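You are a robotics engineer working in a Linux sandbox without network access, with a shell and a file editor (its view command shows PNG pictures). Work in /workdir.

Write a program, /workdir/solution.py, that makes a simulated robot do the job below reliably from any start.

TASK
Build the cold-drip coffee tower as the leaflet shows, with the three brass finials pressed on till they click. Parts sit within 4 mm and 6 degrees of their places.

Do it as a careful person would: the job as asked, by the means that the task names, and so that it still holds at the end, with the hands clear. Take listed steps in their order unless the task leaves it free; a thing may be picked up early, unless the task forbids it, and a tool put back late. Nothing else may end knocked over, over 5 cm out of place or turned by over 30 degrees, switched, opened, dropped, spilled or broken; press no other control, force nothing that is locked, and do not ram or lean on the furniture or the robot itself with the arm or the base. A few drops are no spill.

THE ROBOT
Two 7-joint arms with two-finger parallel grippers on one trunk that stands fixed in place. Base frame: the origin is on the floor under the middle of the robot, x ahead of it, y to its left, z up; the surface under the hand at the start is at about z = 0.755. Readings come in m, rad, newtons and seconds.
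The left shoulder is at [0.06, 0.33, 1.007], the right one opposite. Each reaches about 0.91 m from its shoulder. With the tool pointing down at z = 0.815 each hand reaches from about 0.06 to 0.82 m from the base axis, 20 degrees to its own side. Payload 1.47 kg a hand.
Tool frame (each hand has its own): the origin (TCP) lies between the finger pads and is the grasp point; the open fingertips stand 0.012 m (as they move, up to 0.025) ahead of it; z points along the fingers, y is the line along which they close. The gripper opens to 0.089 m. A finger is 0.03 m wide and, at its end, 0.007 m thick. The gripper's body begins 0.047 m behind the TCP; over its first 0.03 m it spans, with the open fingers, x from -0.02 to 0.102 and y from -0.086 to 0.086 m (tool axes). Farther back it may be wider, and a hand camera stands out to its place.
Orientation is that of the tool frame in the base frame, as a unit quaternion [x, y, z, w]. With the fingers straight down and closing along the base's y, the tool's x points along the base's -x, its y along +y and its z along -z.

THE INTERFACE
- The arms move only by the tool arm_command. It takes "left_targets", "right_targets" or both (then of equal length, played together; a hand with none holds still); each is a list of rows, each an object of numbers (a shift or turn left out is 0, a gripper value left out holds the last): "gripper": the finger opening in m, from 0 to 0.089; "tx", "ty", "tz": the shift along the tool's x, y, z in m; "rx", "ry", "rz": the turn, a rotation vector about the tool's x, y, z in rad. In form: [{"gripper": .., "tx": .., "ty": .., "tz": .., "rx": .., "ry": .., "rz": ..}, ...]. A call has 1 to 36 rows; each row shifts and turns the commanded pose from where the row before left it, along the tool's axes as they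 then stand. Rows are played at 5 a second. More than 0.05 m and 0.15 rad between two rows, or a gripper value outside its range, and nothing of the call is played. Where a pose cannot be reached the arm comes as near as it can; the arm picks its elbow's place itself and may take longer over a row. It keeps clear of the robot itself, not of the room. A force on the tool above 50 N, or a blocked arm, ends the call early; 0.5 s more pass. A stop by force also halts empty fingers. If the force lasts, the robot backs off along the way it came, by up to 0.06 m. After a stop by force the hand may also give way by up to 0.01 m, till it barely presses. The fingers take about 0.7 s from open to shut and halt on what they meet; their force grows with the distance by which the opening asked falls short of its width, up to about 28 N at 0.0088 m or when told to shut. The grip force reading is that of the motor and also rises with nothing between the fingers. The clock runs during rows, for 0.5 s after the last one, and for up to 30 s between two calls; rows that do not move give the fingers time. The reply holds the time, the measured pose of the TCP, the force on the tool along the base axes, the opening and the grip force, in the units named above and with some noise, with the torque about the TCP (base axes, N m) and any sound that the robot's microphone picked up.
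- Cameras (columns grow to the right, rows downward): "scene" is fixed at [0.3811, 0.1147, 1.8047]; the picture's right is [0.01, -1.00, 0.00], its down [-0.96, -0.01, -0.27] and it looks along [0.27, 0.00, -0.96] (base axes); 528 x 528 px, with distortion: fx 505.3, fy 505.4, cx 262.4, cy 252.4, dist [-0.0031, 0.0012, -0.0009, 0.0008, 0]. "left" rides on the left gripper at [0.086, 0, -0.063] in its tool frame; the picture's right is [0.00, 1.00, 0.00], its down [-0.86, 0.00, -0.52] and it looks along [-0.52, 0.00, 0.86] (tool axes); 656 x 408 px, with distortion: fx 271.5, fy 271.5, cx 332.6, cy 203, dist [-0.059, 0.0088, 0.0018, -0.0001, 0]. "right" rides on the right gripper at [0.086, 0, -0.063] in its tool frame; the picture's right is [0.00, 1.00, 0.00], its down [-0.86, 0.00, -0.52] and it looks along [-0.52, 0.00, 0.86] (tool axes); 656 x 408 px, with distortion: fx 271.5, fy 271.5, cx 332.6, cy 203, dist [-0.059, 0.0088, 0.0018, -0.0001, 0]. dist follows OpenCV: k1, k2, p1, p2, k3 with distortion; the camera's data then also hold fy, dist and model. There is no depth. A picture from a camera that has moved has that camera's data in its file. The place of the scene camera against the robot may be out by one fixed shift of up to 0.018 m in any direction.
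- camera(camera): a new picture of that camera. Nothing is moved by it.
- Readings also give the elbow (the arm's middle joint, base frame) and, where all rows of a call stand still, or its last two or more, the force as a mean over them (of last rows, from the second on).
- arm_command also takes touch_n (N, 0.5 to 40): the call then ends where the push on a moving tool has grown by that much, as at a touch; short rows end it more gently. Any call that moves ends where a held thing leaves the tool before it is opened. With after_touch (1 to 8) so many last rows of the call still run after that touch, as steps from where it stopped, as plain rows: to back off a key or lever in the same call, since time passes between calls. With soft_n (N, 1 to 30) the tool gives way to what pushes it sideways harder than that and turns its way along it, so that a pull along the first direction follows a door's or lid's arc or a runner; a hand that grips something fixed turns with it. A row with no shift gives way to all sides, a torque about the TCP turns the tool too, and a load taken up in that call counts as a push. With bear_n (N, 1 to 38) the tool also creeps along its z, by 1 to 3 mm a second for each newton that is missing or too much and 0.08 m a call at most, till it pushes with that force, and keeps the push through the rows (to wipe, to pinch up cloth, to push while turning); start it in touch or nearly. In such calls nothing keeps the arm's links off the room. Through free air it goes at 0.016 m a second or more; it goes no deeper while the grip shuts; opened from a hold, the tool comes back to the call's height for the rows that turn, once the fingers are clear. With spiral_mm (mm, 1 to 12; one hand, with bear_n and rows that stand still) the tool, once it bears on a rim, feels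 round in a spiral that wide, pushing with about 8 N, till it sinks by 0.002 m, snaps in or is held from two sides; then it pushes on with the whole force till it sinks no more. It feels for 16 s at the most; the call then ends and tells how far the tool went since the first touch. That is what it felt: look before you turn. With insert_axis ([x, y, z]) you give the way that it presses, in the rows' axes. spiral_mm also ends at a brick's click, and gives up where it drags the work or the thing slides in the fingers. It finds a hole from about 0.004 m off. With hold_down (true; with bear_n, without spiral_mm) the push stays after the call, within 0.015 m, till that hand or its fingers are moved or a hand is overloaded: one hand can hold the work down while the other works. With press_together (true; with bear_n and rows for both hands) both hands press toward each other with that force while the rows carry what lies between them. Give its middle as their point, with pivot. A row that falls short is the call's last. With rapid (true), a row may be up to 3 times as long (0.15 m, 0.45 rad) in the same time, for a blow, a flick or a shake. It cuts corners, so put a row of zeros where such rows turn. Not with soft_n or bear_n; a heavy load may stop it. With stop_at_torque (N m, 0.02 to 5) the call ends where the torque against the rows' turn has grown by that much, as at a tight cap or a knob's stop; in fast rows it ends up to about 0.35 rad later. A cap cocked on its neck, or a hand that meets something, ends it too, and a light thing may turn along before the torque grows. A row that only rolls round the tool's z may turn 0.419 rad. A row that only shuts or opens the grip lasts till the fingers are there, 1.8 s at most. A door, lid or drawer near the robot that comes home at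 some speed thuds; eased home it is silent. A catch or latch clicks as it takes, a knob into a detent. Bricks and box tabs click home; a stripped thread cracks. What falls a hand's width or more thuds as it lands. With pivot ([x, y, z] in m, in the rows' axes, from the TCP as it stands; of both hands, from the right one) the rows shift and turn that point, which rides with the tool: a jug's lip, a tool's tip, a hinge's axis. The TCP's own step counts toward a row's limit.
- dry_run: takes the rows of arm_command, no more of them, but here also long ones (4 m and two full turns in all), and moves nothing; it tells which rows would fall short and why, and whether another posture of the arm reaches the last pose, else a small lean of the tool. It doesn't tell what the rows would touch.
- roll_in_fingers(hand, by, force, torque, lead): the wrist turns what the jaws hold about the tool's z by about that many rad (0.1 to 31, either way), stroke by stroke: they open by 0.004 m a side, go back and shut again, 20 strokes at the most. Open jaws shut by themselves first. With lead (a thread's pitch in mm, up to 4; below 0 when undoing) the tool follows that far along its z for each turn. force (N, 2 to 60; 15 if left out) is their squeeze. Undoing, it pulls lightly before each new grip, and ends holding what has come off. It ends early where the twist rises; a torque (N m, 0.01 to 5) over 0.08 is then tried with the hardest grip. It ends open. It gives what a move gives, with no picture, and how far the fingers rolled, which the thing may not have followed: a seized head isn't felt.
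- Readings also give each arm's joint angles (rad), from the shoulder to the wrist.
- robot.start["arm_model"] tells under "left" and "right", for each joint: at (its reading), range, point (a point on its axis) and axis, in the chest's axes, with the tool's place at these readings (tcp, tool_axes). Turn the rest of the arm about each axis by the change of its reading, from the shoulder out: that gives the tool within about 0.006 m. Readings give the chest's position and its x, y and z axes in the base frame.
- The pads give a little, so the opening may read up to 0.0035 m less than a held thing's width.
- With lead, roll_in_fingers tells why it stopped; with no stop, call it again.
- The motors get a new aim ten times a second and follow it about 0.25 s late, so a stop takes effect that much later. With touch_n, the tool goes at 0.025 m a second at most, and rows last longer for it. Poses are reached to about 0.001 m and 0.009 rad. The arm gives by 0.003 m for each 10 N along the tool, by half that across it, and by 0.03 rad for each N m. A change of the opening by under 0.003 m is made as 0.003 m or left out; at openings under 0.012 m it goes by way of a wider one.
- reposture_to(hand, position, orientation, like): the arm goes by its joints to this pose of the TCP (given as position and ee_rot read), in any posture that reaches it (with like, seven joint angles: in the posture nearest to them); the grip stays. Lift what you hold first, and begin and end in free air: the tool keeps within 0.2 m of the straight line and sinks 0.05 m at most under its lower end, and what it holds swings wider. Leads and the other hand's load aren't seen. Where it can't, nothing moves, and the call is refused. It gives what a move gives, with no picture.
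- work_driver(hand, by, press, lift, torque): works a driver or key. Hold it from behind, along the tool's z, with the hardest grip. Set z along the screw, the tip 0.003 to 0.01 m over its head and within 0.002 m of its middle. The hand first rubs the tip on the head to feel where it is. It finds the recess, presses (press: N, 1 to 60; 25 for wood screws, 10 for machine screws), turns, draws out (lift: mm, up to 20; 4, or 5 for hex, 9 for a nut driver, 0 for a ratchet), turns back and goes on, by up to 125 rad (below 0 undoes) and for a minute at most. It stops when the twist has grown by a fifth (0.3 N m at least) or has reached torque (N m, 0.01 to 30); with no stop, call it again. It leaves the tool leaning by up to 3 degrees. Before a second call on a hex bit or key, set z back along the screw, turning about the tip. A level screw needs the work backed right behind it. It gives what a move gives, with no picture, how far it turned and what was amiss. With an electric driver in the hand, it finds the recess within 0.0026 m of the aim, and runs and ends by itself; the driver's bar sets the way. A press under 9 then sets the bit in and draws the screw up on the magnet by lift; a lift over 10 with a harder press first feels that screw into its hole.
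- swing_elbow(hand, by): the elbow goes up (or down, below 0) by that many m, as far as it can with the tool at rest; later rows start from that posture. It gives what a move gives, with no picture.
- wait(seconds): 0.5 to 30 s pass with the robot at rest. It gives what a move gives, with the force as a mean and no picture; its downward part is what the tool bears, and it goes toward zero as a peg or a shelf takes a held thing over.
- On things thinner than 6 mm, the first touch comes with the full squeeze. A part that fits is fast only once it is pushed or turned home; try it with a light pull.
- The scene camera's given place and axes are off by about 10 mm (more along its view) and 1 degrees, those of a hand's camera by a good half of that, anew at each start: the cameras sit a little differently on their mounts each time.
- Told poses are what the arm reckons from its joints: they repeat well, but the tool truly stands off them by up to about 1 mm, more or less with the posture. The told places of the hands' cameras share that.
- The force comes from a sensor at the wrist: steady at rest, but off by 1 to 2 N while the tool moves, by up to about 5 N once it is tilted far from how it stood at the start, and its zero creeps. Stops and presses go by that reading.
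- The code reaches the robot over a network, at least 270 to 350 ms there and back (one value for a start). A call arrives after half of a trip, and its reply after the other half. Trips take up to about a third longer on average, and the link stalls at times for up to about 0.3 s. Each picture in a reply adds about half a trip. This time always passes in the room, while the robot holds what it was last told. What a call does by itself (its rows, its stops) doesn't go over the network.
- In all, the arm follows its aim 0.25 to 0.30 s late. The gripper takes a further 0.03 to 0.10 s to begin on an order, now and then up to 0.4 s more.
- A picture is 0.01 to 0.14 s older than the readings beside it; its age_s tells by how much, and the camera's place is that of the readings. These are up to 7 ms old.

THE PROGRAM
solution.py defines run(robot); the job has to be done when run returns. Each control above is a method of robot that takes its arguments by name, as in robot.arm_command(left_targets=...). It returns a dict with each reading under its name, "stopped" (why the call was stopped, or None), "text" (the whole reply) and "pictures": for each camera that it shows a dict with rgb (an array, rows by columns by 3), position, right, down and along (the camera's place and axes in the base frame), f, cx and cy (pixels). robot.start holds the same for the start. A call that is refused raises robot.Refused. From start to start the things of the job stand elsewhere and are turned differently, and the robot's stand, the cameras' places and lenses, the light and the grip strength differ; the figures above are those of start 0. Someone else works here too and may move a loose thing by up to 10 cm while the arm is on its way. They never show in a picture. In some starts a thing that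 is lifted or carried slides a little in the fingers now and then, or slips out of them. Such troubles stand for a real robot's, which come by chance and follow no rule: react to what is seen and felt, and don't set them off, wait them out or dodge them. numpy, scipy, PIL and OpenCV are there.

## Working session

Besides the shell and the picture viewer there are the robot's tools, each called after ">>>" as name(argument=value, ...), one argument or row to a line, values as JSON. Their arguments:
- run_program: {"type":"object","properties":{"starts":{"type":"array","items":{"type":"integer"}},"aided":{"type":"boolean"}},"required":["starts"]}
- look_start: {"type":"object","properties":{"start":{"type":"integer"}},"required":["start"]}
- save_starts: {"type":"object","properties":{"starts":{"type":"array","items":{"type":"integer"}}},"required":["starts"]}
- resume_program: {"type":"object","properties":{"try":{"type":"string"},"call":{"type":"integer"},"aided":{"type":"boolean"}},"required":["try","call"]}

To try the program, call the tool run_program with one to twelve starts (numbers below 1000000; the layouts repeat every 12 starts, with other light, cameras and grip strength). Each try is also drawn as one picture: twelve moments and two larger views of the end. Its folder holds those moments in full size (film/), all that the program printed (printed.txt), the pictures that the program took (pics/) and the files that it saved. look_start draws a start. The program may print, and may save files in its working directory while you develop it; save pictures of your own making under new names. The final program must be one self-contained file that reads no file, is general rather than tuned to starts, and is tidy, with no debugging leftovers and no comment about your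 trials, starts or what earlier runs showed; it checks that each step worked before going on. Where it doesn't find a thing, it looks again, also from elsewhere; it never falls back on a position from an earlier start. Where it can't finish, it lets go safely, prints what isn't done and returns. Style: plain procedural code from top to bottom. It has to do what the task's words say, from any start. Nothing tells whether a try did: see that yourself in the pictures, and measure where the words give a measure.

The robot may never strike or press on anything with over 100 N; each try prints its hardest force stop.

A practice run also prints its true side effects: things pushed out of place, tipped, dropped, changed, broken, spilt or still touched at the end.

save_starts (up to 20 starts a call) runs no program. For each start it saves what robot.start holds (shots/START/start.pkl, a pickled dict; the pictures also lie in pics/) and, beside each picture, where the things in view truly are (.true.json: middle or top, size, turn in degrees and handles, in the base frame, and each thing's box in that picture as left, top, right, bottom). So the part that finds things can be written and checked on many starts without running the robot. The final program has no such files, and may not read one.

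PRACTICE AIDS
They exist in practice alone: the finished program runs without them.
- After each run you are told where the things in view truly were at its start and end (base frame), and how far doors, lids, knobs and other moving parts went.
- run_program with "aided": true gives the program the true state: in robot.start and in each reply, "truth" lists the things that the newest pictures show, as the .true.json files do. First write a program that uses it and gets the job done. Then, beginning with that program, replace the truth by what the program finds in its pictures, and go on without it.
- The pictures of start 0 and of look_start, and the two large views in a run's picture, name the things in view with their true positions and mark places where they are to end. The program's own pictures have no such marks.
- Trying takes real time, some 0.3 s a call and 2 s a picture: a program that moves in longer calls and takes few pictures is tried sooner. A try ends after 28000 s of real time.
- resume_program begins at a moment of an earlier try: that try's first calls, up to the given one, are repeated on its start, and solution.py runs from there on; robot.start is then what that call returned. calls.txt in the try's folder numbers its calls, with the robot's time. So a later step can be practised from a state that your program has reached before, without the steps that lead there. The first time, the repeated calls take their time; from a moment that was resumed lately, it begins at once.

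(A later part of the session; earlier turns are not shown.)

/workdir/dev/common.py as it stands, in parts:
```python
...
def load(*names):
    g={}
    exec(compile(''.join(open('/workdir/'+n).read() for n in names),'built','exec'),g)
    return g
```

View /workdir/v/end_scene.png

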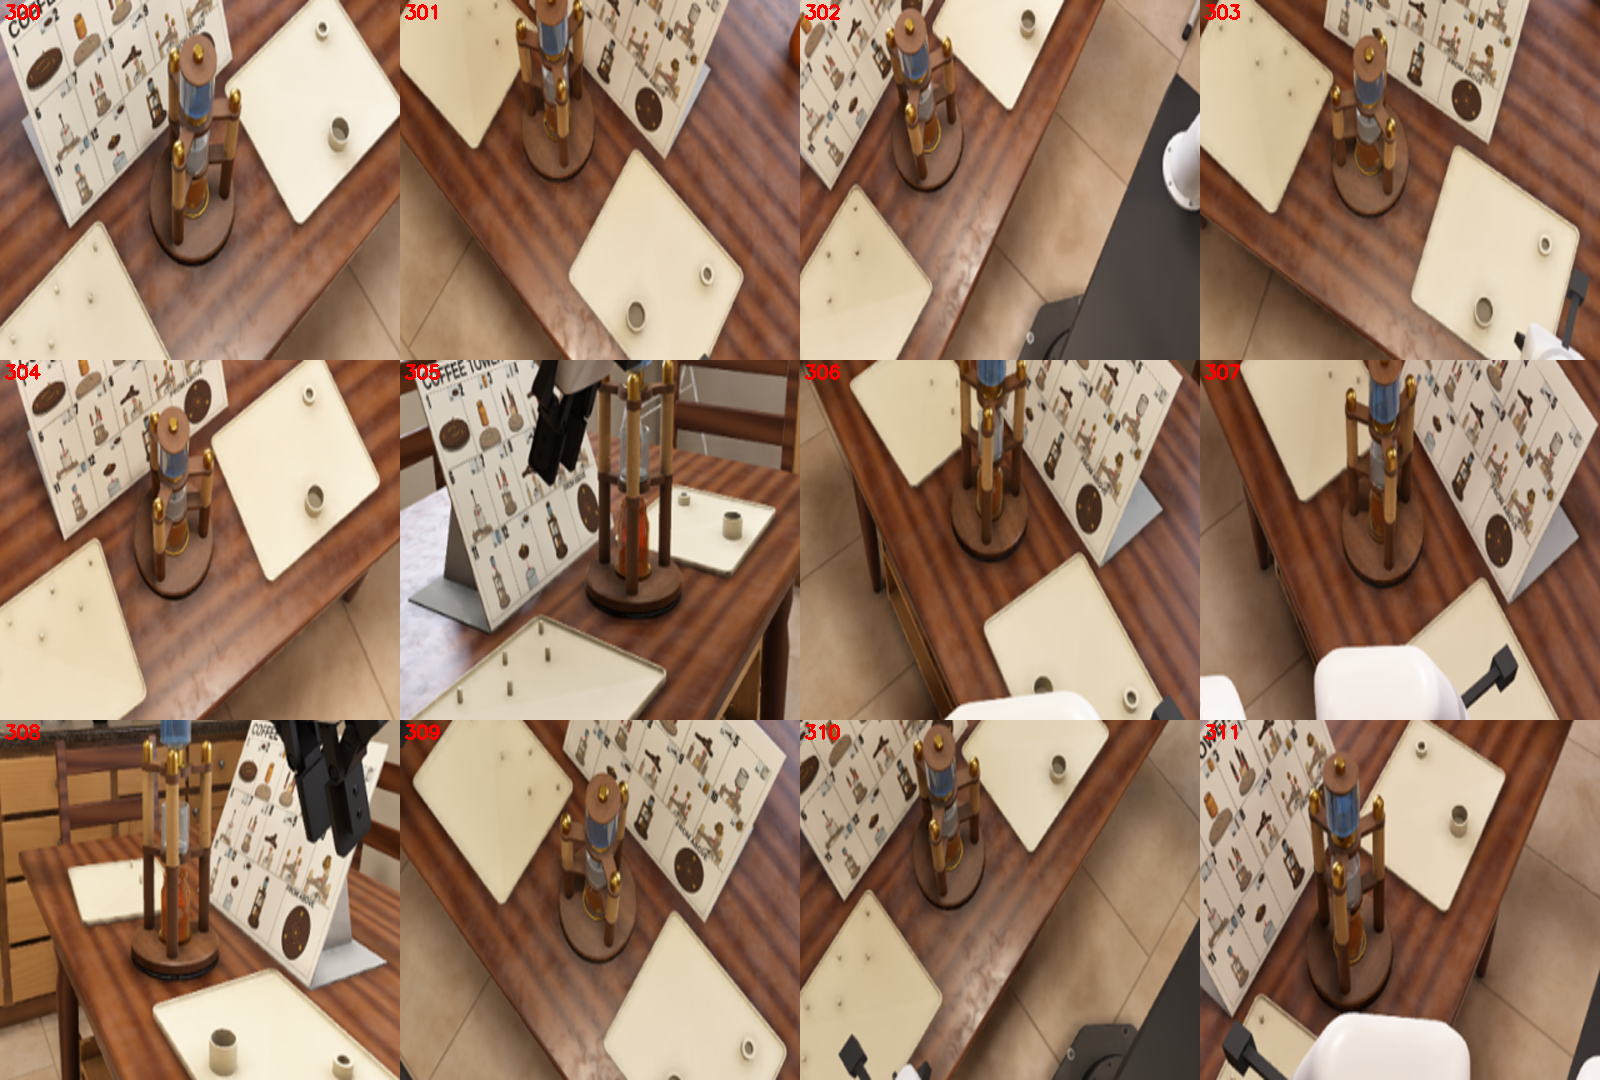

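```bash
cd /workdir; cat > dev/z1.py <<'EOF'
"where a clean run left the plain order of looks"
import sys,glob,json,numpy as np
for run in sys.argv[1:]:
    F=sorted(f for f in glob.glob('/workdir/runs/%s/pics/*.json'%run) if 'scene' not in f and '/000_' not in f)
    P=[json.load(open(f)) for f in F]; X=np.array([p['position'] for p in P]); names=[f.split('/')[-1][:-5] for f in F]
    down=[i for i in range(12,len(X)-1) if np.hypot(*(X[i+1]-X[i])[:2])<.012 and .055<X[i,2]-X[i+1,2]<.085 and names[i][4:]==names[i+1][4:]]
    out=[]
    for a,b in zip([8]+down,down+[len(X)]):
        out.append('%d'%(b-a) if b-a==4 else '[%d: %s..%s]'%(b-a,names[a],names[b-1]))
    print(run[9:],' '.join(out))
EOF
python dev/z1.py $(cd runs; ls -d 016*)
```

```text
300 4 4 4 4 4 4 4 4 4 4 4 [5: 194_left..210_left] 4 [5: 227_right..242_right] [5: 258_right..272_left] [5: 283_right..296_right] 4 4 4
301 4 4 4 4 [8: 089_left..117_left] 4 4 4 4 4 4 4 [5: 221_right..234_right] [5: 247_right..260_right] [5: 273_right..286_right] 4 4 4
302 4 4 4 4 4 4 4 4 4 4 4 4 [5: 202_right..215_right] [5: 225_right..239_right] [5: 249_right..262_right] 4 4 4
303 4 4 4 4 4 4 4 4 4 4 4 4 [5: 205_right..218_right] [5: 230_right..244_right] [5: 257_right..269_right] 4 4 4
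304 4 4 4 4 4 4 4 4 4 4 4 4 [5: 205_right..218_right] [5: 230_right..243_right] [5: 252_right..265_right] 4 4 4
305 4 4 4 4 4 [8: 105_left..130_right] 4 4 [5: 161_left..181_left] 4 [20: 197_left..262_right] [6: 267_left..289_left] 4 4 [5: 319_right..331_right] [5: 344_right..356_right] [5: 368_right..381_right] 4 4 4
306 4 4 4 4 4 4 4 4 4 4 4 4 [5: 204_right..217_right] [5: 230_right..245_left] [5: 259_right..273_right] 4 4 4
307 4 4 4 4 4 [5: 102_left..119_left] 4 4 4 4 4 4 [5: 207_right..220_right] [8: 230_right..250_left] [5: 262_right..275_right] 4 4 4
308 4 4 4 4 4 [5: 104_left..120_left] 4 4 4 4 4 4 4 [5: 222_right..235_right] [5: 246_right..258_right] [5: 270_right..283_right] 4 4 4
309 4 4 4 4 4 4 4 4 4 [5: 161_left..176_left] 4 4 4 [5: 220_right..233_right] [5: 246_right..258_right] [5: 271_right..284_right] 4 4 4
310 4 4 4 4 4 4 4 4 4 4 4 4 [5: 208_right..224_left] [5: 238_right..255_left] [5: 268_right..280_right] [5: 292_left..310_right] 4 4 4
311 4 4 4 4 4 4 4 4 4 4 4 4 [5: 204_right..217_right] [5: 228_right..244_left] [5: 253_right..266_right] 4 4 4
```

```bash
cd /workdir; python - <<'EOF'
import cv2,glob,numpy as np
def seq(s,a,b): return [f for f in sorted(glob.glob(f'runs/016_start{s}/pics/*.png')) if 'scene' not in f and a<=int(f.split('/')[-1][:3])<=b]
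rows=[]
for s,a,b,pick in ((300,194,210,(1,2,4)),(307,102,119,(1,2,4)),(308,104,120,(1,2,4)),(309,161,176,(1,2,4)),(305,161,181,(1,2,4)),(305,197,262,(1,3,12)),(305,267,289,(1,2,4)),(301,89,117,(3,4,6)),(305,105,130,(3,4,6)),(310,292,310,(1,2,4))):
    F=seq(s,a,b); T=[]
    for k in pick:
        im=cv2.resize(cv2.imread(F[k]),(272,170),interpolation=cv2.INTER_AREA); cv2.putText(im,'%d %s'%(s,F[k].split('/')[-1][:5]),(3,13),0,.45,(0,0,255),1); T.append(im)
    rows.append(np.pad(np.hstack(T),((2,2),(0,8),(0,0))))
cv2.imwrite('v/ev.png',np.hstack([np.vstack(rows[:5]),np.vstack(rows[5:])]))
EOF
```

```text
(no output)
```

View /workdir/v/ev.png

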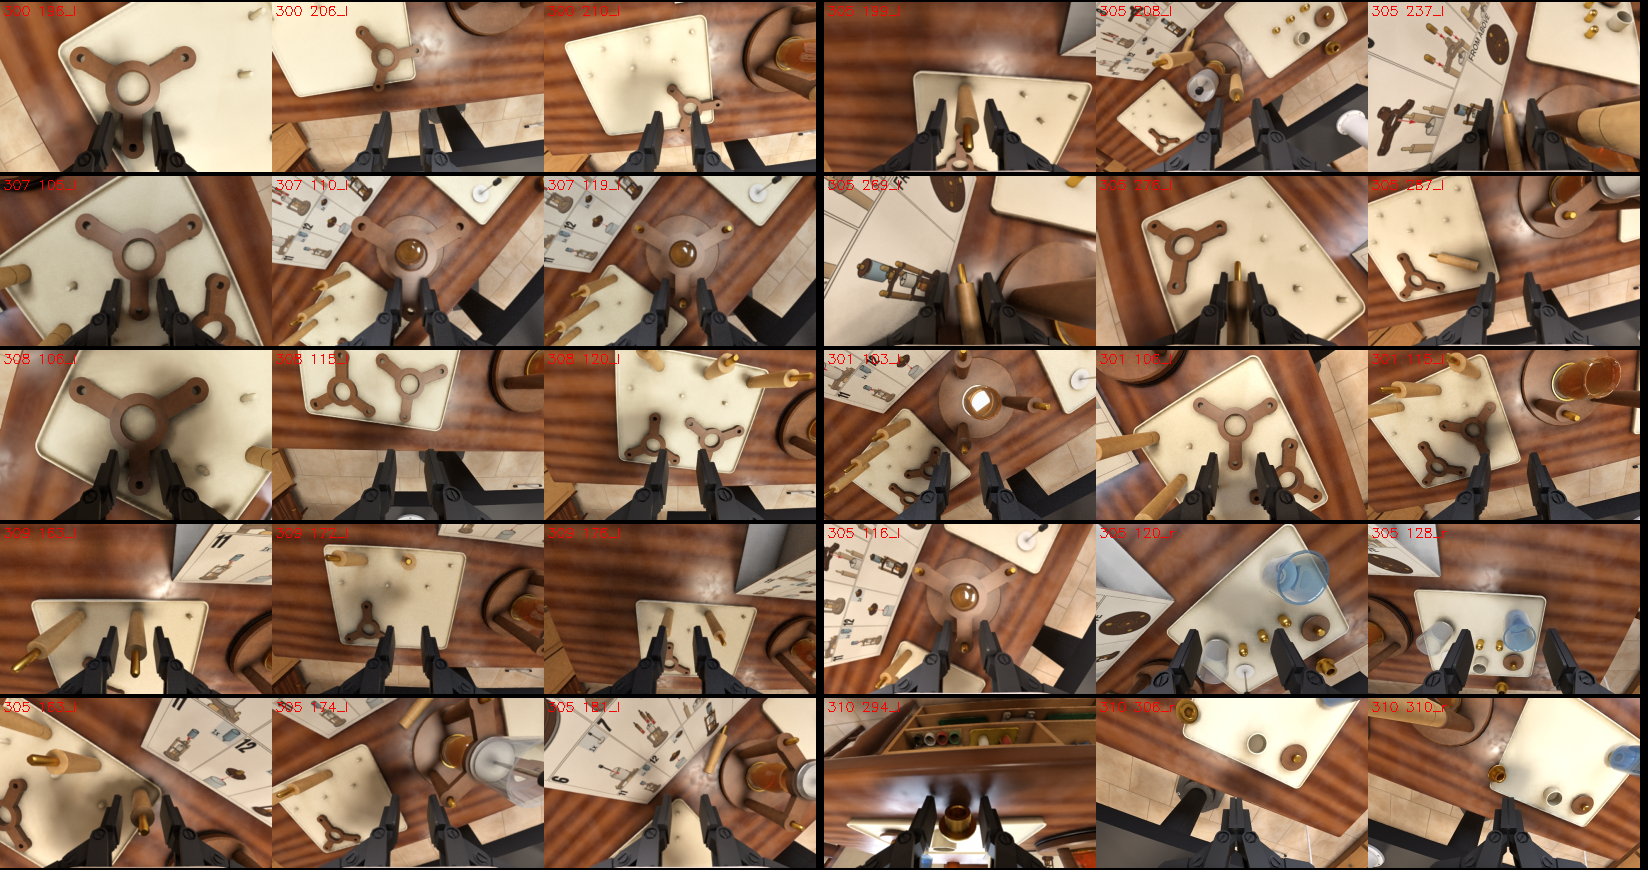

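>>> run_program(
  starts=[1200,1201,1202,1203,1204,1205,1206,1207,1208,1209,1210,1211],
)

```text
start 1200: the program ran to its end; ended at 740 s after 283 calls; force stops 0; side effects: none; picture: runs/017_start1200/film.png
truly, at the start (base frame, m): tower base middle [0.677, 0.092, 0.775], turned -93.0 degrees; dark post middle [0.684, 0.523, 0.822], turned -88.0 degrees; pale post middle [0.734, 0.472, 0.818], turned -88.0 degrees; dark post middle [0.687, 0.418, 0.822], turned -88.0 degrees; pale post middle [0.737, 0.374, 0.818], turned -88.0 degrees; dark post middle [0.689, 0.328, 0.822], turned -88.0 degrees; pale post middle [0.739, 0.284, 0.818], turned -88.0 degrees; tower bracket middle [0.584, 0.466, 0.765], turned -88.0 degrees; tower bracket middle [0.611, 0.349, 0.765], turned -28.0 degrees; amber carafe middle [0.713, -0.115, 0.801], turned -92.0 degrees; coffee chamber middle [0.71, -0.205, 0.794], turned -92.0 degrees; ceramic filter middle [0.578, -0.116, 0.793], turned -92.0 degrees; drip nozzle middle [0.779, -0.202, 0.775], turned -89.0 degrees; water reservoir middle [0.708, -0.295, 0.803], turned -92.0 degrees; reservoir lid middle [0.573, -0.296, 0.773], turned -92.0 degrees; brass finial middle [0.634, -0.158, 0.773], turned -92.0 degrees
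truly, at the end (base frame, m): tower base middle [0.677, 0.092, 0.775], turned -93.0 degrees; dark post middle [0.648, 0.15, 0.841], turned -145.0 degrees; pale post middle [0.648, 0.15, 0.947], turned -136.0 degrees; dark post middle [0.641, 0.039, 0.841], turned -105.0 degrees; pale post middle [0.641, 0.038, 0.947], turned -115.0 degrees; dark post middle [0.741, 0.089, 0.841], turned -138.0 degrees; pale post middle [0.741, 0.088, 0.947], turned -128.0 degrees; tower bracket middle [0.693, 0.091, 0.986], turned -94.0 degrees; tower bracket middle [0.67, 0.107, 0.884], turned 26.0 degrees; amber carafe middle [0.678, 0.092, 0.82], turned -47.0 degrees; coffee chamber middle [0.677, 0.093, 0.911], turned 3.0 degrees; ceramic filter middle [0.677, 0.093, 0.926], turned -47.0 degrees; drip nozzle middle [0.677, 0.092, 0.989], turned -15.0 degrees; water reservoir middle [0.677, 0.092, 1.039], turned -107.0 degrees; reservoir lid middle [0.677, 0.093, 1.088], turned 3.0 degrees; brass finial middle [0.741, 0.088, 1.004], turned -141.0 degrees
The tower is built and its three finials have clicked.

start 1201: the program ran to its end; ended at 706 s after 276 calls; force stops 0; side effects: none; picture: runs/017_start1201/film.png
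truly, at the start (base frame, m): tower base middle [0.677, -0.035, 0.775], turned -97.0 degrees; dark post middle [0.679, 0.368, 0.822], turned -87.0 degrees; pale post middle [0.731, 0.319, 0.818], turned -87.0 degrees; dark post middle [0.685, 0.263, 0.822], turned -87.0 degrees; pale post middle [0.737, 0.221, 0.818], turned -87.0 degrees; dark post middle [0.69, 0.174, 0.822], turned -87.0 degrees; pale post middle [0.742, 0.131, 0.818], turned -87.0 degrees; tower bracket middle [0.581, 0.309, 0.765], turned -87.0 degrees; tower bracket middle [0.611, 0.192, 0.765], turned -27.0 degrees; amber carafe middle [0.71, -0.25, 0.801], turned -90.0 degrees; coffee chamber middle [0.71, -0.34, 0.794], turned -90.0 degrees; ceramic filter middle [0.575, -0.255, 0.793], turned -90.0 degrees; drip nozzle middle [0.657, -0.498, 0.775], turned -119.0 degrees; water reservoir middle [0.71, -0.43, 0.803], turned -90.0 degrees; reservoir lid middle [0.575, -0.435, 0.773], turned -90.0 degrees; brass finial middle [0.632, -0.295, 0.773], turned -90.0 degrees
truly, at the end (base frame, m): tower base middle [0.677, -0.035, 0.775], turned -97.0 degrees; dark post middle [0.651, 0.024, 0.841], turned -124.0 degrees; pale post middle [0.651, 0.025, 0.947], turned -133.0 degrees; dark post middle [0.638, -0.086, 0.841], turned -142.0 degrees; pale post middle [0.638, -0.086, 0.947], turned -161.0 degrees; dark post middle [0.741, -0.042, 0.841], turned -135.0 degrees; pale post middle [0.741, -0.042, 0.947], turned -156.0 degrees; tower bracket middle [0.693, -0.037, 0.986], turned -97.0 degrees; tower bracket middle [0.671, -0.02, 0.884], turned 23.0 degrees; amber carafe middle [0.676, -0.035, 0.82], turned -114.0 degrees; coffee chamber middle [0.677, -0.035, 0.911], turned -24.0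 degrees; ceramic filter middle [0.677, -0.035, 0.926], turned -44.0 degrees; drip nozzle middle [0.677, -0.035, 0.989], turned -133.0 degrees; water reservoir middle [0.677, -0.035, 1.039], turned -104.0 degrees; reservoir lid middle [0.677, -0.034, 1.088], turned 5.0 degrees; brass finial middle [0.741, -0.042, 1.004], turned -137.0 degrees
The tower is built and its three finials have clicked.

start 1202: the program ran to its end; ended at 777 s after 297 calls; force stops 0; side effects: none; picture: runs/017_start1202/film.png
truly, at the start (base frame, m): tower base middle [0.606, 0.007, 0.775], turned -91.0 degrees; dark post middle [0.641, 0.439, 0.822], turned -93.0 degrees; pale post middle [0.687, 0.384, 0.818], turned -93.0 degrees; dark post middle [0.635, 0.334, 0.822], turned -93.0 degrees; pale post middle [0.681, 0.287, 0.818], turned -93.0 degrees; dark post middle [0.629, 0.244, 0.822], turned -93.0 degrees; pale post middle [0.676, 0.197, 0.818], turned -93.0 degrees; tower bracket middle [0.536, 0.391, 0.765], turned -93.0 degrees; tower bracket middle [0.553, 0.272, 0.765], turned -33.0 degrees; amber carafe middle [0.66, -0.2, 0.801], turned -90.0 degrees; coffee chamber middle [0.66, -0.29, 0.794], turned -90.0 degrees; ceramic filter middle [0.525, -0.205, 0.793], turned -90.0 degrees; drip nozzle middle [0.432, -0.247, 0.775], turned 96.0 degrees; water reservoir middle [0.66, -0.38, 0.803], turned -90.0 degrees; reservoir lid middle [0.525, -0.385, 0.773], turned -90.0 degrees; brass finial middle [0.582, -0.245, 0.773], turned -90.0 degrees
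truly, at the end (base frame, m): tower base middle [0.606, 0.007, 0.775], turned -91.0 degrees; dark post middle [0.575, 0.063, 0.841], turned -151.0 degrees; pale post middle [0.575, 0.064, 0.947], turned -121.0 degrees; dark post middle [0.573, -0.048, 0.841], turned -179.0 degrees; pale post middle [0.573, -0.048, 0.947], turned -130.0 degrees; dark post middle [0.671, 0.005, 0.841], turned -131.0 degrees; pale post middle [0.671, 0.005, 0.947], turned -62.0 degrees; tower bracket middle [0.623, 0.007, 0.986], turned -91.0 degrees; tower bracket middle [0.599, 0.021, 0.884], turned 29.0 degrees; amber carafe middle [0.606, 0.007, 0.82], turned -108.0 degrees; coffee chamber middle [0.606, 0.007, 0.911], turned -19.0 degrees; ceramic filter middle [0.606, 0.007, 0.926], turned 11.0 degrees; drip nozzle middle [0.606, 0.007, 0.989], turned -173.0 degrees; water reservoir middle [0.606, 0.007, 1.039], turned -9.0 degrees; reservoir lid middle [0.607, 0.008, 1.088], turned 11.0 degrees; brass finial middle [0.671, 0.005, 1.004], turned -131.0 degrees
The tower is built and its three finials have clicked.

start 1203: the program ran to its end; ended at 791 s after 319 calls; force stops 0; side effects: none; picture: runs/017_start1203/film.png
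truly, at the start (base frame, m): tower base middle [0.611, -0.031, 0.775], turned -86.0 degrees; dark post middle [0.642, 0.373, 0.822], turned -96.0 degrees; pale post middle [0.685, 0.315, 0.818], turned -96.0 degrees; dark post middle [0.631, 0.268, 0.822], turned -96.0 degrees; pale post middle [0.675, 0.218, 0.818], turned -96.0 degrees; dark post middle [0.621, 0.179, 0.822], turned -96.0 degrees; pale post middle [0.665, 0.129, 0.818], turned -96.0 degrees; tower bracket middle [0.535, 0.33, 0.765], turned -96.0 degrees; tower bracket middle [0.546, 0.21, 0.765], turned -36.0 degrees; amber carafe middle [0.66, -0.25, 0.801], turned -90.0 degrees; coffee chamber middle [0.66, -0.34, 0.794], turned -90.0 degrees; ceramic filter middle [0.525, -0.255, 0.793], turned -90.0 degrees; drip nozzle middle [0.48, -0.302, 0.778], turned -70.0 degrees; water reservoir middle [0.66, -0.43, 0.803], turned -90.0 degrees; reservoir lid middle [0.525, -0.435, 0.773], turned -90.0 degrees; brass finial middle [0.582, -0.295, 0.773], turned -90.0 degrees
truly, at the end (base frame, m): tower base middle [0.611, -0.031, 0.775], turned -86.0 degrees; dark post middle [0.575, 0.023, 0.841], turned -117.0 degrees; pale post middle [0.575, 0.023, 0.947], turned -127.0 degrees; dark post middle [0.583, -0.088, 0.841], turned 175.0 degrees; pale post middle [0.583, -0.088, 0.947], turned -86.0 degrees; dark post middle [0.675, -0.026, 0.841], turned -146.0 degrees; pale post middle [0.676, -0.025, 0.947], turned -157.0 degrees; tower bracket middle [0.628, -0.03, 0.986], turned -86.0 degrees; tower bracket middle [0.602, -0.017, 0.884], turned 34.0 degrees; amber carafe middle [0.611, -0.031, 0.82], turned -111.0 degrees; coffee chamber middle [0.611, -0.03, 0.911], turned -21.0 degrees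; ceramic filter middle [0.611, -0.029, 0.926], turned -42.0 degrees; drip nozzle middle [0.612, -0.03, 0.989], turned -75.0 degrees; water reservoir middle [0.612, -0.03, 1.039], turned -102.0 degrees; reservoir lid middle [0.612, -0.03, 1.088], turned -112.0 degrees; brass finial middle [0.676, -0.025, 1.004], turned -133.0 degrees
The tower is built and its three finials have clicked.

start 1204: the program ran to its end; ended at 844 s after 323 calls; force stops 0; side effects: none; picture: runs/017_start1204/film.png
truly, at the start (base frame, m): tower base middle [0.625, 0.049, 0.775], turned -86.0 degrees; dark post middle [0.646, 0.465, 0.822], turned -93.0 degrees; pale post middle [0.692, 0.41, 0.818], turned -93.0 degrees; dark post middle [0.641, 0.36, 0.822], turned -93.0 degrees; pale post middle [0.688, 0.313, 0.818], turned -93.0 degrees; dark post middle [0.636, 0.27, 0.822], turned -93.0 degrees; pale post middle [0.683, 0.223, 0.818], turned -93.0 degrees; tower bracket middle [0.542, 0.416, 0.765], turned -93.0 degrees; tower bracket middle [0.56, 0.297, 0.765], turned -33.0 degrees; amber carafe middle [0.66, -0.15, 0.801], turned -90.0 degrees; coffee chamber middle [0.66, -0.24, 0.794], turned -90.0 degrees; ceramic filter middle [0.525, -0.155, 0.793], turned -90.0 degrees; drip nozzle middle [0.752, -0.282, 0.775], turned -50.0 degrees; water reservoir middle [0.66, -0.33, 0.803], turned -90.0 degrees; reservoir lid middle [0.525, -0.335, 0.773], turned -90.0 degrees; brass finial middle [0.582, -0.195, 0.773], turned -90.0 degrees
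truly, at the end (base frame, m): tower base middle [0.625, 0.049, 0.775], turned -86.0 degrees; dark post middle [0.588, 0.103, 0.841], turned -136.0 degrees; pale post middle [0.588, 0.103, 0.947], turned -127.0 degrees; dark post middle [0.596, -0.009, 0.841], turned 170.0 degrees; pale post middle [0.597, -0.009, 0.947], turned -125.0 degrees; dark post middle [0.689, 0.054, 0.841], turned -126.0 degrees; pale post middle [0.689, 0.054, 0.947], turned -146.0 degrees; tower bracket middle [0.641, 0.051, 0.986], turned -86.0 degrees; tower bracket middle [0.616, 0.063, 0.884], turned 34.0 degrees; amber carafe middle [0.624, 0.049, 0.82], turned -106.0 degrees; coffee chamber middle [0.625, 0.049, 0.911], turned -16.0 degrees; ceramic filter middle [0.623, 0.049, 0.926], turned -66.0 degrees; drip nozzle middle [0.625, 0.049, 0.989], turned -56.0 degrees; water reservoir middle [0.625, 0.05, 1.039], turned -19.0 degrees; reservoir lid middle [0.626, 0.05, 1.088], turned 9.0 degrees; brass finial middle [0.597, -0.009, 1.004], turned -54.0 degrees
The tower is built and its three finials have clicked.

start 1205: the program ran to its end; ended at 722 s after 276 calls; force stops 0; side effects: none; picture: runs/017_start1205/film.png
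truly, at the start (base frame, m): tower base middle [0.605, -0.023, 0.775], turned -95.0 degrees; dark post middle [0.64, 0.414, 0.822], turned -94.0 degrees; pale post middle [0.686, 0.359, 0.818], turned -94.0 degrees; dark post middle [0.634, 0.309, 0.822], turned -94.0 degrees; pale post middle [0.68, 0.261, 0.818], turned -94.0 degrees; dark post middle [0.628, 0.22, 0.822], turned -94.0 degrees; pale post middle [0.674, 0.172, 0.818], turned -94.0 degrees; tower bracket middle [0.536, 0.367, 0.765], turned -94.0 degrees; tower bracket middle [0.552, 0.247, 0.765], turned -34.0 degrees; amber carafe middle [0.66, -0.2, 0.801], turned -90.0 degrees; coffee chamber middle [0.66, -0.29, 0.794], turned -90.0 degrees; ceramic filter middle [0.525, -0.205, 0.793], turned -90.0 degrees; drip nozzle middle [0.433, -0.358, 0.775], turned 149.0 degrees; water reservoir middle [0.66, -0.38, 0.803], turned -90.0 degrees; reservoir lid middle [0.525, -0.385, 0.773], turned -90.0 degrees; brass finial middle [0.582, -0.245, 0.773], turned -90.0 degrees
truly, at the end (base frame, m): tower base middle [0.605, -0.023, 0.775], turned -95.0 degrees; dark post middle [0.577, 0.036, 0.841], turned -153.0 degrees; pale post middle [0.577, 0.036, 0.947], turned -123.0 degrees; dark post middle [0.568, -0.075, 0.841], turned -83.0 degrees; pale post middle [0.568, -0.075, 0.947], turned -122.0 degrees; dark post middle [0.669, -0.028, 0.841], turned -154.0 degrees; pale post middle [0.669, -0.028, 0.947], turned -154.0 degrees; tower bracket middle [0.621, -0.024, 0.986], turned -95.0 degrees; tower bracket middle [0.598, -0.008, 0.884], turned 25.0 degrees; amber carafe middle [0.604, -0.023, 0.82], turned -100.0 degrees; coffee chamber middle [0.605, -0.022, 0.911], turned -20.0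 degrees; ceramic filter middle [0.605, -0.022, 0.926], turned -90.0 degrees; drip nozzle middle [0.604, -0.023, 0.989], turned 118.0 degrees; water reservoir middle [0.605, -0.023, 1.039], turned -11.0 degrees; reservoir lid middle [0.605, -0.022, 1.088], turned 9.0 degrees; brass finial middle [0.669, -0.028, 1.004], turned -144.0 degrees
The tower is built and its three finials have clicked.

start 1206: the program ran to its end; ended at 771 s after 295 calls; force stops 0; side effects: none; picture: runs/017_start1206/film.png
truly, at the start (base frame, m): tower base middle [0.65, 0.102, 0.775], turned -100.0 degrees; dark post middle [0.673, 0.523, 0.822], turned -85.0 degrees; pale post middle [0.727, 0.475, 0.818], turned -85.0 degrees; dark post middle [0.683, 0.418, 0.822], turned -85.0 degrees; pale post middle [0.736, 0.378, 0.818], turned -85.0 degrees; dark post middle [0.691, 0.328, 0.822], turned -85.0 degrees; pale post middle [0.744, 0.288, 0.818], turned -85.0 degrees; tower bracket middle [0.577, 0.46, 0.765], turned -85.0 degrees; tower bracket middle [0.611, 0.344, 0.765], turned -25.0 degrees; amber carafe middle [0.717, -0.119, 0.801], turned -94.0 degrees; coffee chamber middle [0.711, -0.208, 0.794], turned -94.0 degrees; ceramic filter middle [0.582, -0.113, 0.793], turned -94.0 degrees; drip nozzle middle [0.534, -0.368, 0.775], turned -80.0 degrees; water reservoir middle [0.704, -0.298, 0.803], turned -94.0 degrees; reservoir lid middle [0.569, -0.293, 0.773], turned -94.0 degrees; brass finial middle [0.636, -0.158, 0.773], turned -94.0 degrees
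truly, at the end (base frame, m): tower base middle [0.65, 0.102, 0.775], turned -100.0 degrees; dark post middle [0.628, 0.163, 0.841], turned -151.0 degrees; pale post middle [0.628, 0.163, 0.947], turned -111.0 degrees; dark post middle [0.608, 0.053, 0.841], turned -112.0 degrees; pale post middle [0.608, 0.053, 0.947], turned -111.0 degrees; dark post middle [0.713, 0.09, 0.841], turned -135.0 degrees; pale post middle [0.713, 0.09, 0.947], turned -134.0 degrees; tower bracket middle [0.666, 0.099, 0.986], turned -100.0 degrees; tower bracket middle [0.645, 0.117, 0.884], turned 20.0 degrees; amber carafe middle [0.65, 0.103, 0.82], turned -108.0 degrees; coffee chamber middle [0.65, 0.102, 0.911], turned -18.0 degrees; ceramic filter middle [0.65, 0.103, 0.926], turned 2.0 degrees; drip nozzle middle [0.65, 0.103, 0.989], turned 16.0 degrees; water reservoir middle [0.65, 0.103, 1.039], turned -108.0 degrees; reservoir lid middle [0.65, 0.103, 1.088], turned -8.0 degrees; brass finial middle [0.713, 0.09, 1.004], turned -133.0 degrees
The tower is built and its three finials have clicked.

start 1207: the program ran to its end; ended at 711 s after 273 calls; force stops 0; side effects: none; picture: runs/017_start1207/film.png
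truly, at the start (base frame, m): tower base middle [0.589, -0.027, 0.775], turned -82.0 degrees; dark post middle [0.634, 0.373, 0.822], turned -90.0 degrees; pale post middle [0.684, 0.321, 0.818], turned -90.0 degrees; dark post middle [0.635, 0.268, 0.822], turned -90.0 degrees; pale post middle [0.685, 0.223, 0.818], turned -90.0 degrees; dark post middle [0.636, 0.178, 0.822], turned -90.0 degrees; pale post middle [0.685, 0.133, 0.818], turned -90.0 degrees; tower bracket middle [0.533, 0.318, 0.765], turned -90.0 degrees; tower bracket middle [0.558, 0.2, 0.765], turned -30.0 degrees; amber carafe middle [0.67, -0.254, 0.801], turned -91.0 degrees; coffee chamber middle [0.669, -0.344, 0.794], turned -91.0 degrees; ceramic filter middle [0.535, -0.257, 0.793], turned -91.0 degrees; drip nozzle middle [0.417, -0.395, 0.775], turned -124.0 degrees; water reservoir middle [0.667, -0.434, 0.803], turned -91.0 degrees; reservoir lid middle [0.532, -0.437, 0.773], turned -91.0 degrees; brass finial middle [0.591, -0.298, 0.773], turned -91.0 degrees
truly, at the end (base frame, m): tower base middle [0.589, -0.027, 0.775], turned -82.0 degrees; dark post middle [0.549, 0.023, 0.841], turned -122.0 degrees; pale post middle [0.549, 0.024, 0.947], turned -122.0 degrees; dark post middle [0.565, -0.087, 0.841], turned -179.0 degrees; pale post middle [0.565, -0.087, 0.947], turned -119.0 degrees; dark post middle [0.653, -0.018, 0.841], turned -100.0 degrees; pale post middle [0.653, -0.018, 0.947], turned -130.0 degrees; tower bracket middle [0.583, -0.042, 0.986], turned 158.0 degrees; tower bracket middle [0.579, -0.014, 0.884], turned 38.0 degrees; amber carafe middle [0.589, -0.027, 0.82], turned -110.0 degrees; coffee chamber middle [0.589, -0.027, 0.911], turned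 -21.0 degrees; ceramic filter middle [0.589, -0.027, 0.926], turned 28.0 degrees; drip nozzle middle [0.59, -0.026, 0.989], turned -155.0 degrees; water reservoir middle [0.59, -0.026, 1.039], turned -31.0 degrees; reservoir lid middle [0.59, -0.026, 1.088], turned -111.0 degrees; brass finial middle [0.653, -0.018, 1.004], turned -134.0 degrees
The tower is built and its three finials have clicked.

start 1208: the program ran to its end; ended at 722 s after 274 calls; force stops 0; side effects: none; picture: runs/017_start1208/film.png
truly, at the start (base frame, m): tower base middle [0.576, 0.093, 0.775], turned -90.0 degrees; dark post middle [0.645, 0.515, 0.822], turned -97.0 degrees; pale post middle [0.686, 0.457, 0.818], turned -97.0 degrees; dark post middle [0.631, 0.411, 0.822], turned -97.0 degrees; pale post middle [0.674, 0.36, 0.818], turned -97.0 degrees; dark post middle [0.619, 0.321, 0.822], turned -97.0 degrees; pale post middle [0.662, 0.27, 0.818], turned -97.0 degrees; tower bracket middle [0.537, 0.474, 0.765], turned -97.0 degrees; tower bracket middle [0.545, 0.354, 0.765], turned -37.0 degrees; amber carafe middle [0.66, -0.1, 0.801], turned -90.0 degrees; coffee chamber middle [0.66, -0.19, 0.794], turned -90.0 degrees; ceramic filter middle [0.525, -0.105, 0.793], turned -90.0 degrees; drip nozzle middle [0.451, -0.282, 0.775], turned 38.0 degrees; water reservoir middle [0.66, -0.28, 0.803], turned -90.0 degrees; reservoir lid middle [0.525, -0.285, 0.773], turned -90.0 degrees; brass finial middle [0.582, -0.145, 0.773], turned -90.0 degrees
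truly, at the end (base frame, m): tower base middle [0.577, 0.093, 0.775], turned -90.0 degrees; dark post middle [0.545, 0.149, 0.841], turned -137.0 degrees; pale post middle [0.545, 0.149, 0.947], turned -128.0 degrees; dark post middle [0.544, 0.038, 0.841], turned -168.0 degrees; pale post middle [0.544, 0.038, 0.947], turned -129.0 degrees; dark post middle [0.641, 0.093, 0.841], turned -120.0 degrees; pale post middle [0.641, 0.093, 0.947], turned -110.0 degrees; tower bracket middle [0.593, 0.093, 0.986], turned -90.0 degrees; tower bracket middle [0.568, 0.079, 0.884], turned 149.0 degrees; amber carafe middle [0.577, 0.093, 0.82], turned -100.0 degrees; coffee chamber middle [0.577, 0.093, 0.911], turned -11.0 degrees; ceramic filter middle [0.577, 0.093, 0.926], turned -171.0 degrees; drip nozzle middle [0.578, 0.094, 0.989], turned 8.0 degrees; water reservoir middle [0.578, 0.094, 1.039], turned -1.0 degrees; reservoir lid middle [0.578, 0.093, 1.088], turned -1.0 degrees; brass finial middle [0.641, 0.093, 1.004], turned -134.0 degrees
The tower is built and its three finials have clicked.

start 1209: the program ran to its end; ended at 770 s after 291 calls; force stops 0; side effects: none; picture: runs/017_start1209/film.png
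truly, at the start (base frame, m): tower base middle [0.611, 0.088, 0.775], turned -88.0 degrees; dark post middle [0.638, 0.515, 0.822], turned -90.0 degrees; pale post middle [0.687, 0.463, 0.818], turned -90.0 degrees; dark post middle [0.638, 0.41, 0.822], turned -90.0 degrees; pale post middle [0.687, 0.365, 0.818], turned -90.0 degrees; dark post middle [0.638, 0.32, 0.822], turned -90.0 degrees; pale post middle [0.687, 0.275, 0.818], turned -90.0 degrees; tower bracket middle [0.536, 0.461, 0.765], turned -90.0 degrees; tower bracket middle [0.56, 0.343, 0.765], turned -30.0 degrees; amber carafe middle [0.66, -0.1, 0.801], turned -90.0 degrees; coffee chamber middle [0.66, -0.19, 0.794], turned -90.0 degrees; ceramic filter middle [0.525, -0.105, 0.793], turned -90.0 degrees; drip nozzle middle [0.433, -0.262, 0.775], turned 18.0 degrees; water reservoir middle [0.66, -0.28, 0.803], turned -90.0 degrees; reservoir lid middle [0.525, -0.285, 0.773], turned -90.0 degrees; brass finial middle [0.582, -0.145, 0.773], turned -90.0 degrees
truly, at the end (base frame, m): tower base middle [0.611, 0.088, 0.775], turned -88.0 degrees; dark post middle [0.576, 0.143, 0.841], turned -139.0 degrees; pale post middle [0.576, 0.143, 0.947], turned -120.0 degrees; dark post middle [0.581, 0.031, 0.841], turned -110.0 degrees; pale post middle [0.581, 0.031, 0.947], turned -120.0 degrees; dark post middle [0.675, 0.091, 0.841], turned -91.0 degrees; pale post middle [0.676, 0.092, 0.947], turned -102.0 degrees; tower bracket middle [0.627, 0.089, 0.986], turned -87.0 degrees; tower bracket middle [0.602, 0.102, 0.884], turned 32.0 degrees; amber carafe middle [0.611, 0.088, 0.82], turned -43.0 degrees; coffee chamber middle [0.611, 0.089, 0.911], turned -13.0 degrees; ceramic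 filter middle [0.611, 0.089, 0.926], turned -103.0 degrees; drip nozzle middle [0.611, 0.089, 0.989], turned 106.0 degrees; water reservoir middle [0.611, 0.089, 1.039], turned -3.0 degrees; reservoir lid middle [0.612, 0.09, 1.088], turned -2.0 degrees; brass finial middle [0.676, 0.092, 1.004], turned -125.0 degrees
The tower is built and its three finials have clicked.

start 1210: the program ran to its end; ended at 818 s after 305 calls; force stops 0; side effects: none; picture: runs/017_start1210/film.png
truly, at the start (base frame, m): tower base middle [0.667, 0.132, 0.775], turned -87.0 degrees; dark post middle [0.68, 0.571, 0.822], turned -88.0 degrees; pale post middle [0.731, 0.521, 0.818], turned -88.0 degrees; dark post middle [0.684, 0.466, 0.822], turned -88.0 degrees; pale post middle [0.735, 0.423, 0.818], turned -88.0 degrees; dark post middle [0.688, 0.376, 0.822], turned -88.0 degrees; pale post middle [0.739, 0.333, 0.818], turned -88.0 degrees; tower bracket middle [0.58, 0.512, 0.765], turned -88.0 degrees; tower bracket middle [0.609, 0.395, 0.765], turned -28.0 degrees; amber carafe middle [0.719, -0.063, 0.801], turned -91.0 degrees; coffee chamber middle [0.717, -0.153, 0.794], turned -91.0 degrees; ceramic filter middle [0.584, -0.066, 0.793], turned -91.0 degrees; drip nozzle middle [0.499, -0.127, 0.775], turned -155.0 degrees; water reservoir middle [0.715, -0.243, 0.803], turned -91.0 degrees; reservoir lid middle [0.58, -0.246, 0.773], turned -91.0 degrees; brass finial middle [0.64, -0.107, 0.773], turned -91.0 degrees
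truly, at the end (base frame, m): tower base middle [0.667, 0.132, 0.775], turned -87.0 degrees; dark post middle [0.633, 0.186, 0.841], turned -141.0 degrees; pale post middle [0.633, 0.187, 0.947], turned -112.0 degrees; dark post middle [0.638, 0.075, 0.841], turned -102.0 degrees; pale post middle [0.638, 0.075, 0.947], turned -122.0 degrees; dark post middle [0.732, 0.135, 0.841], turned -73.0 degrees; pale post middle [0.732, 0.135, 0.947], turned -143.0 degrees; tower bracket middle [0.684, 0.133, 0.986], turned -88.0 degrees; tower bracket middle [0.66, 0.118, 0.884], turned 152.0 degrees; amber carafe middle [0.668, 0.132, 0.82], turned -34.0 degrees; coffee chamber middle [0.668, 0.132, 0.911], turned -24.0 degrees; ceramic filter middle [0.667, 0.132, 0.926], turned -124.0 degrees; drip nozzle middle [0.668, 0.132, 0.989], turned 108.0 degrees; water reservoir middle [0.668, 0.133, 1.039], turned 6.0 degrees; reservoir lid middle [0.668, 0.132, 1.088], turned -4.0 degrees; brass finial middle [0.732, 0.135, 1.004], turned -136.0 degrees
The tower is built and its three finials have clicked.

start 1211: the program ran to its end; ended at 1384 s after 421 calls; force stops 0; side effects: none; picture: runs/017_start1211/film.png
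truly, at the start (base frame, m): tower base middle [0.603, 0.109, 0.775], turned -93.0 degrees; dark post middle [0.623, 0.519, 0.822], turned -86.0 degrees; pale post middle [0.676, 0.471, 0.818], turned -86.0 degrees; dark post middle [0.631, 0.414, 0.822], turned -86.0 degrees; pale post middle [0.684, 0.373, 0.818], turned -86.0 degrees; dark post middle [0.638, 0.324, 0.822], turned -86.0 degrees; pale post middle [0.691, 0.283, 0.818], turned -86.0 degrees; tower bracket middle [0.526, 0.457, 0.765], turned -86.0 degrees; tower bracket middle [0.559, 0.341, 0.765], turned -26.0 degrees; amber carafe middle [0.66, -0.1, 0.801], turned -90.0 degrees; coffee chamber middle [0.66, -0.19, 0.794], turned -90.0 degrees; ceramic filter middle [0.525, -0.105, 0.793], turned -90.0 degrees; drip nozzle middle [0.638, -0.351, 0.775], turned 52.0 degrees; water reservoir middle [0.66, -0.28, 0.803], turned -90.0 degrees; reservoir lid middle [0.525, -0.285, 0.773], turned -90.0 degrees; brass finial middle [0.582, -0.145, 0.773], turned -90.0 degrees
truly, at the end (base frame, m): tower base middle [0.603, 0.109, 0.775], turned -93.0 degrees; dark post middle [0.574, 0.166, 0.841], turned -143.0 degrees; pale post middle [0.574, 0.166, 0.947], turned -113.0 degrees; dark post middle [0.567, 0.055, 0.841], turned -84.0 degrees; pale post middle [0.567, 0.055, 0.947], turned -114.0 degrees; dark post middle [0.667, 0.105, 0.841], turned -106.0 degrees; pale post middle [0.667, 0.105, 0.947], turned -106.0 degrees; tower bracket middle [0.594, 0.095, 0.986], turned 147.0 degrees; tower bracket middle [0.596, 0.123, 0.884], turned 27.0 degrees; amber carafe middle [0.603, 0.108, 0.82], turned -101.0 degrees; coffee chamber middle [0.603, 0.108, 0.911], turned -7.0 degrees;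 ceramic filter middle [0.603, 0.109, 0.926], turned -101.0 degrees; drip nozzle middle [0.638, -0.351, 0.775], turned 52.0 degrees; water reservoir middle [0.66, -0.28, 0.803], turned -90.0 degrees; reservoir lid middle [0.525, -0.285, 0.773], turned -90.0 degrees; brass finial middle [0.734, 0.012, 0.765], turned 180.0 degrees
Not done: placing the finial, nozzle, reservoir, lid.
```

```bash
cd /workdir; md5sum solution.py /tmp/solution_v5.py; python dev/z1.py $(cd runs; ls -d 017*); grep camera runs/017_start1211/calls.txt | awk '$1>200{printf "%s@%d ", $1,$2}'
```

```text
6acb384da44f8a0b26d048eff507fe46  solution.py
6acb384da44f8a0b26d048eff507fe46  /tmp/solution_v5.py
1200 4 4 4 4 4 4 4 4 4 4 4 4 [5: 206_right..222_left] [5: 235_right..251_left] [5: 263_right..276_right] 4 4 4
1201 4 4 4 4 4 4 4 4 4 4 4 4 [5: 207_right..220_right] [5: 232_right..245_right] [5: 254_right..267_right] 4 4 4
1202 [16: 029_right..070_right] 4 4 4 4 4 4 4 4 4 4 4 [5: 232_right..245_right] [5: 258_right..270_right] [5: 281_right..294_right] 4 4 4
1203 [16: 029_right..069_right] 4 4 4 4 4 4 4 4 4 4 4 [5: 234_right..247_right] [8: 264_right..285_left] [8: 295_right..314_right] 4 4 4
1204 4 4 4 4 4 4 4 4 4 4 4 4 [5: 203_right..218_right] [5: 221_right..234_right] [5: 243_right..256_right] [8: 266_right..285_right] 4 [5: 310_right..325_right] 4 [5: 340_right..353_right] 4
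1205 4 4 4 4 4 4 4 4 4 4 4 4 [5: 206_right..219_right] [5: 229_right..242_right] [5: 254_right..266_right] 4 4 4
1206 4 4 4 4 4 4 4 4 4 4 4 4 [5: 205_right..218_right] [5: 233_right..247_left] [8: 257_right..275_right] [5: 277_right..290_right] 4 4 4
1207 4 4 4 4 4 4 4 4 4 4 4 4 [5: 204_right..217_right] [5: 227_right..240_right] [5: 252_right..265_right] 4 4 4
1208 4 4 4 4 4 4 4 4 4 4 4 4 [5: 205_right..218_right] [5: 228_right..241_right] [5: 251_right..264_right] 4 4 4
1209 [8: 029_right..052_right] 4 4 4 4 4 4 4 4 4 4 4 [5: 216_right..229_right] [5: 242_right..254_right] [5: 267_right..280_right] 4 4 4
1210 4 4 4 4 4 4 4 4 4 4 4 4 [5: 209_right..225_left] [5: 237_right..254_left] [5: 264_right..276_right] [6: 287_left..309_right] 4 4 4
1211 4 4 [5: 058_left..076_left] 4 4 4 4 4 [5: 152_left..168_left] 4 4 4 4 [18: 225_right..279_left] [5: 284_right..299_right] [62: 310_right..474_left]
203@515 205@519 207@527 211@540 213@543 215@546 217@550 220@556 222@559 224@562 226@566 228@570 230@573 233@593 237@601 239@606 243@629 245@634 249@644 253@653 257@667 267@698 269@703 273@714 277@722 280@731 288@776 290@781 294@789 296@800 298@805 300@810 302@846 304@850 308@858 310@870 312@874 314@879 316@916 318@920 322@928 324@960 326@964 328@969 330@979 332@984 336@992 338@1022 340@1027 342@1032 344@1042 346@1047 350@1055 352@1083 354@1087 356@1092 358@1104 360@1108 364@1116 366@1148 368@1152 370@1158 372@1169 374@1173 378@1181 380@1213 382@1217 384@1223 386@1233 388@1238 392@1246 394@1278 396@1282 398@1288 400@1299 402@1303 406@1311 408@1345 410@1349 412@1354 414@1365 416@1369 420@1377 
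```

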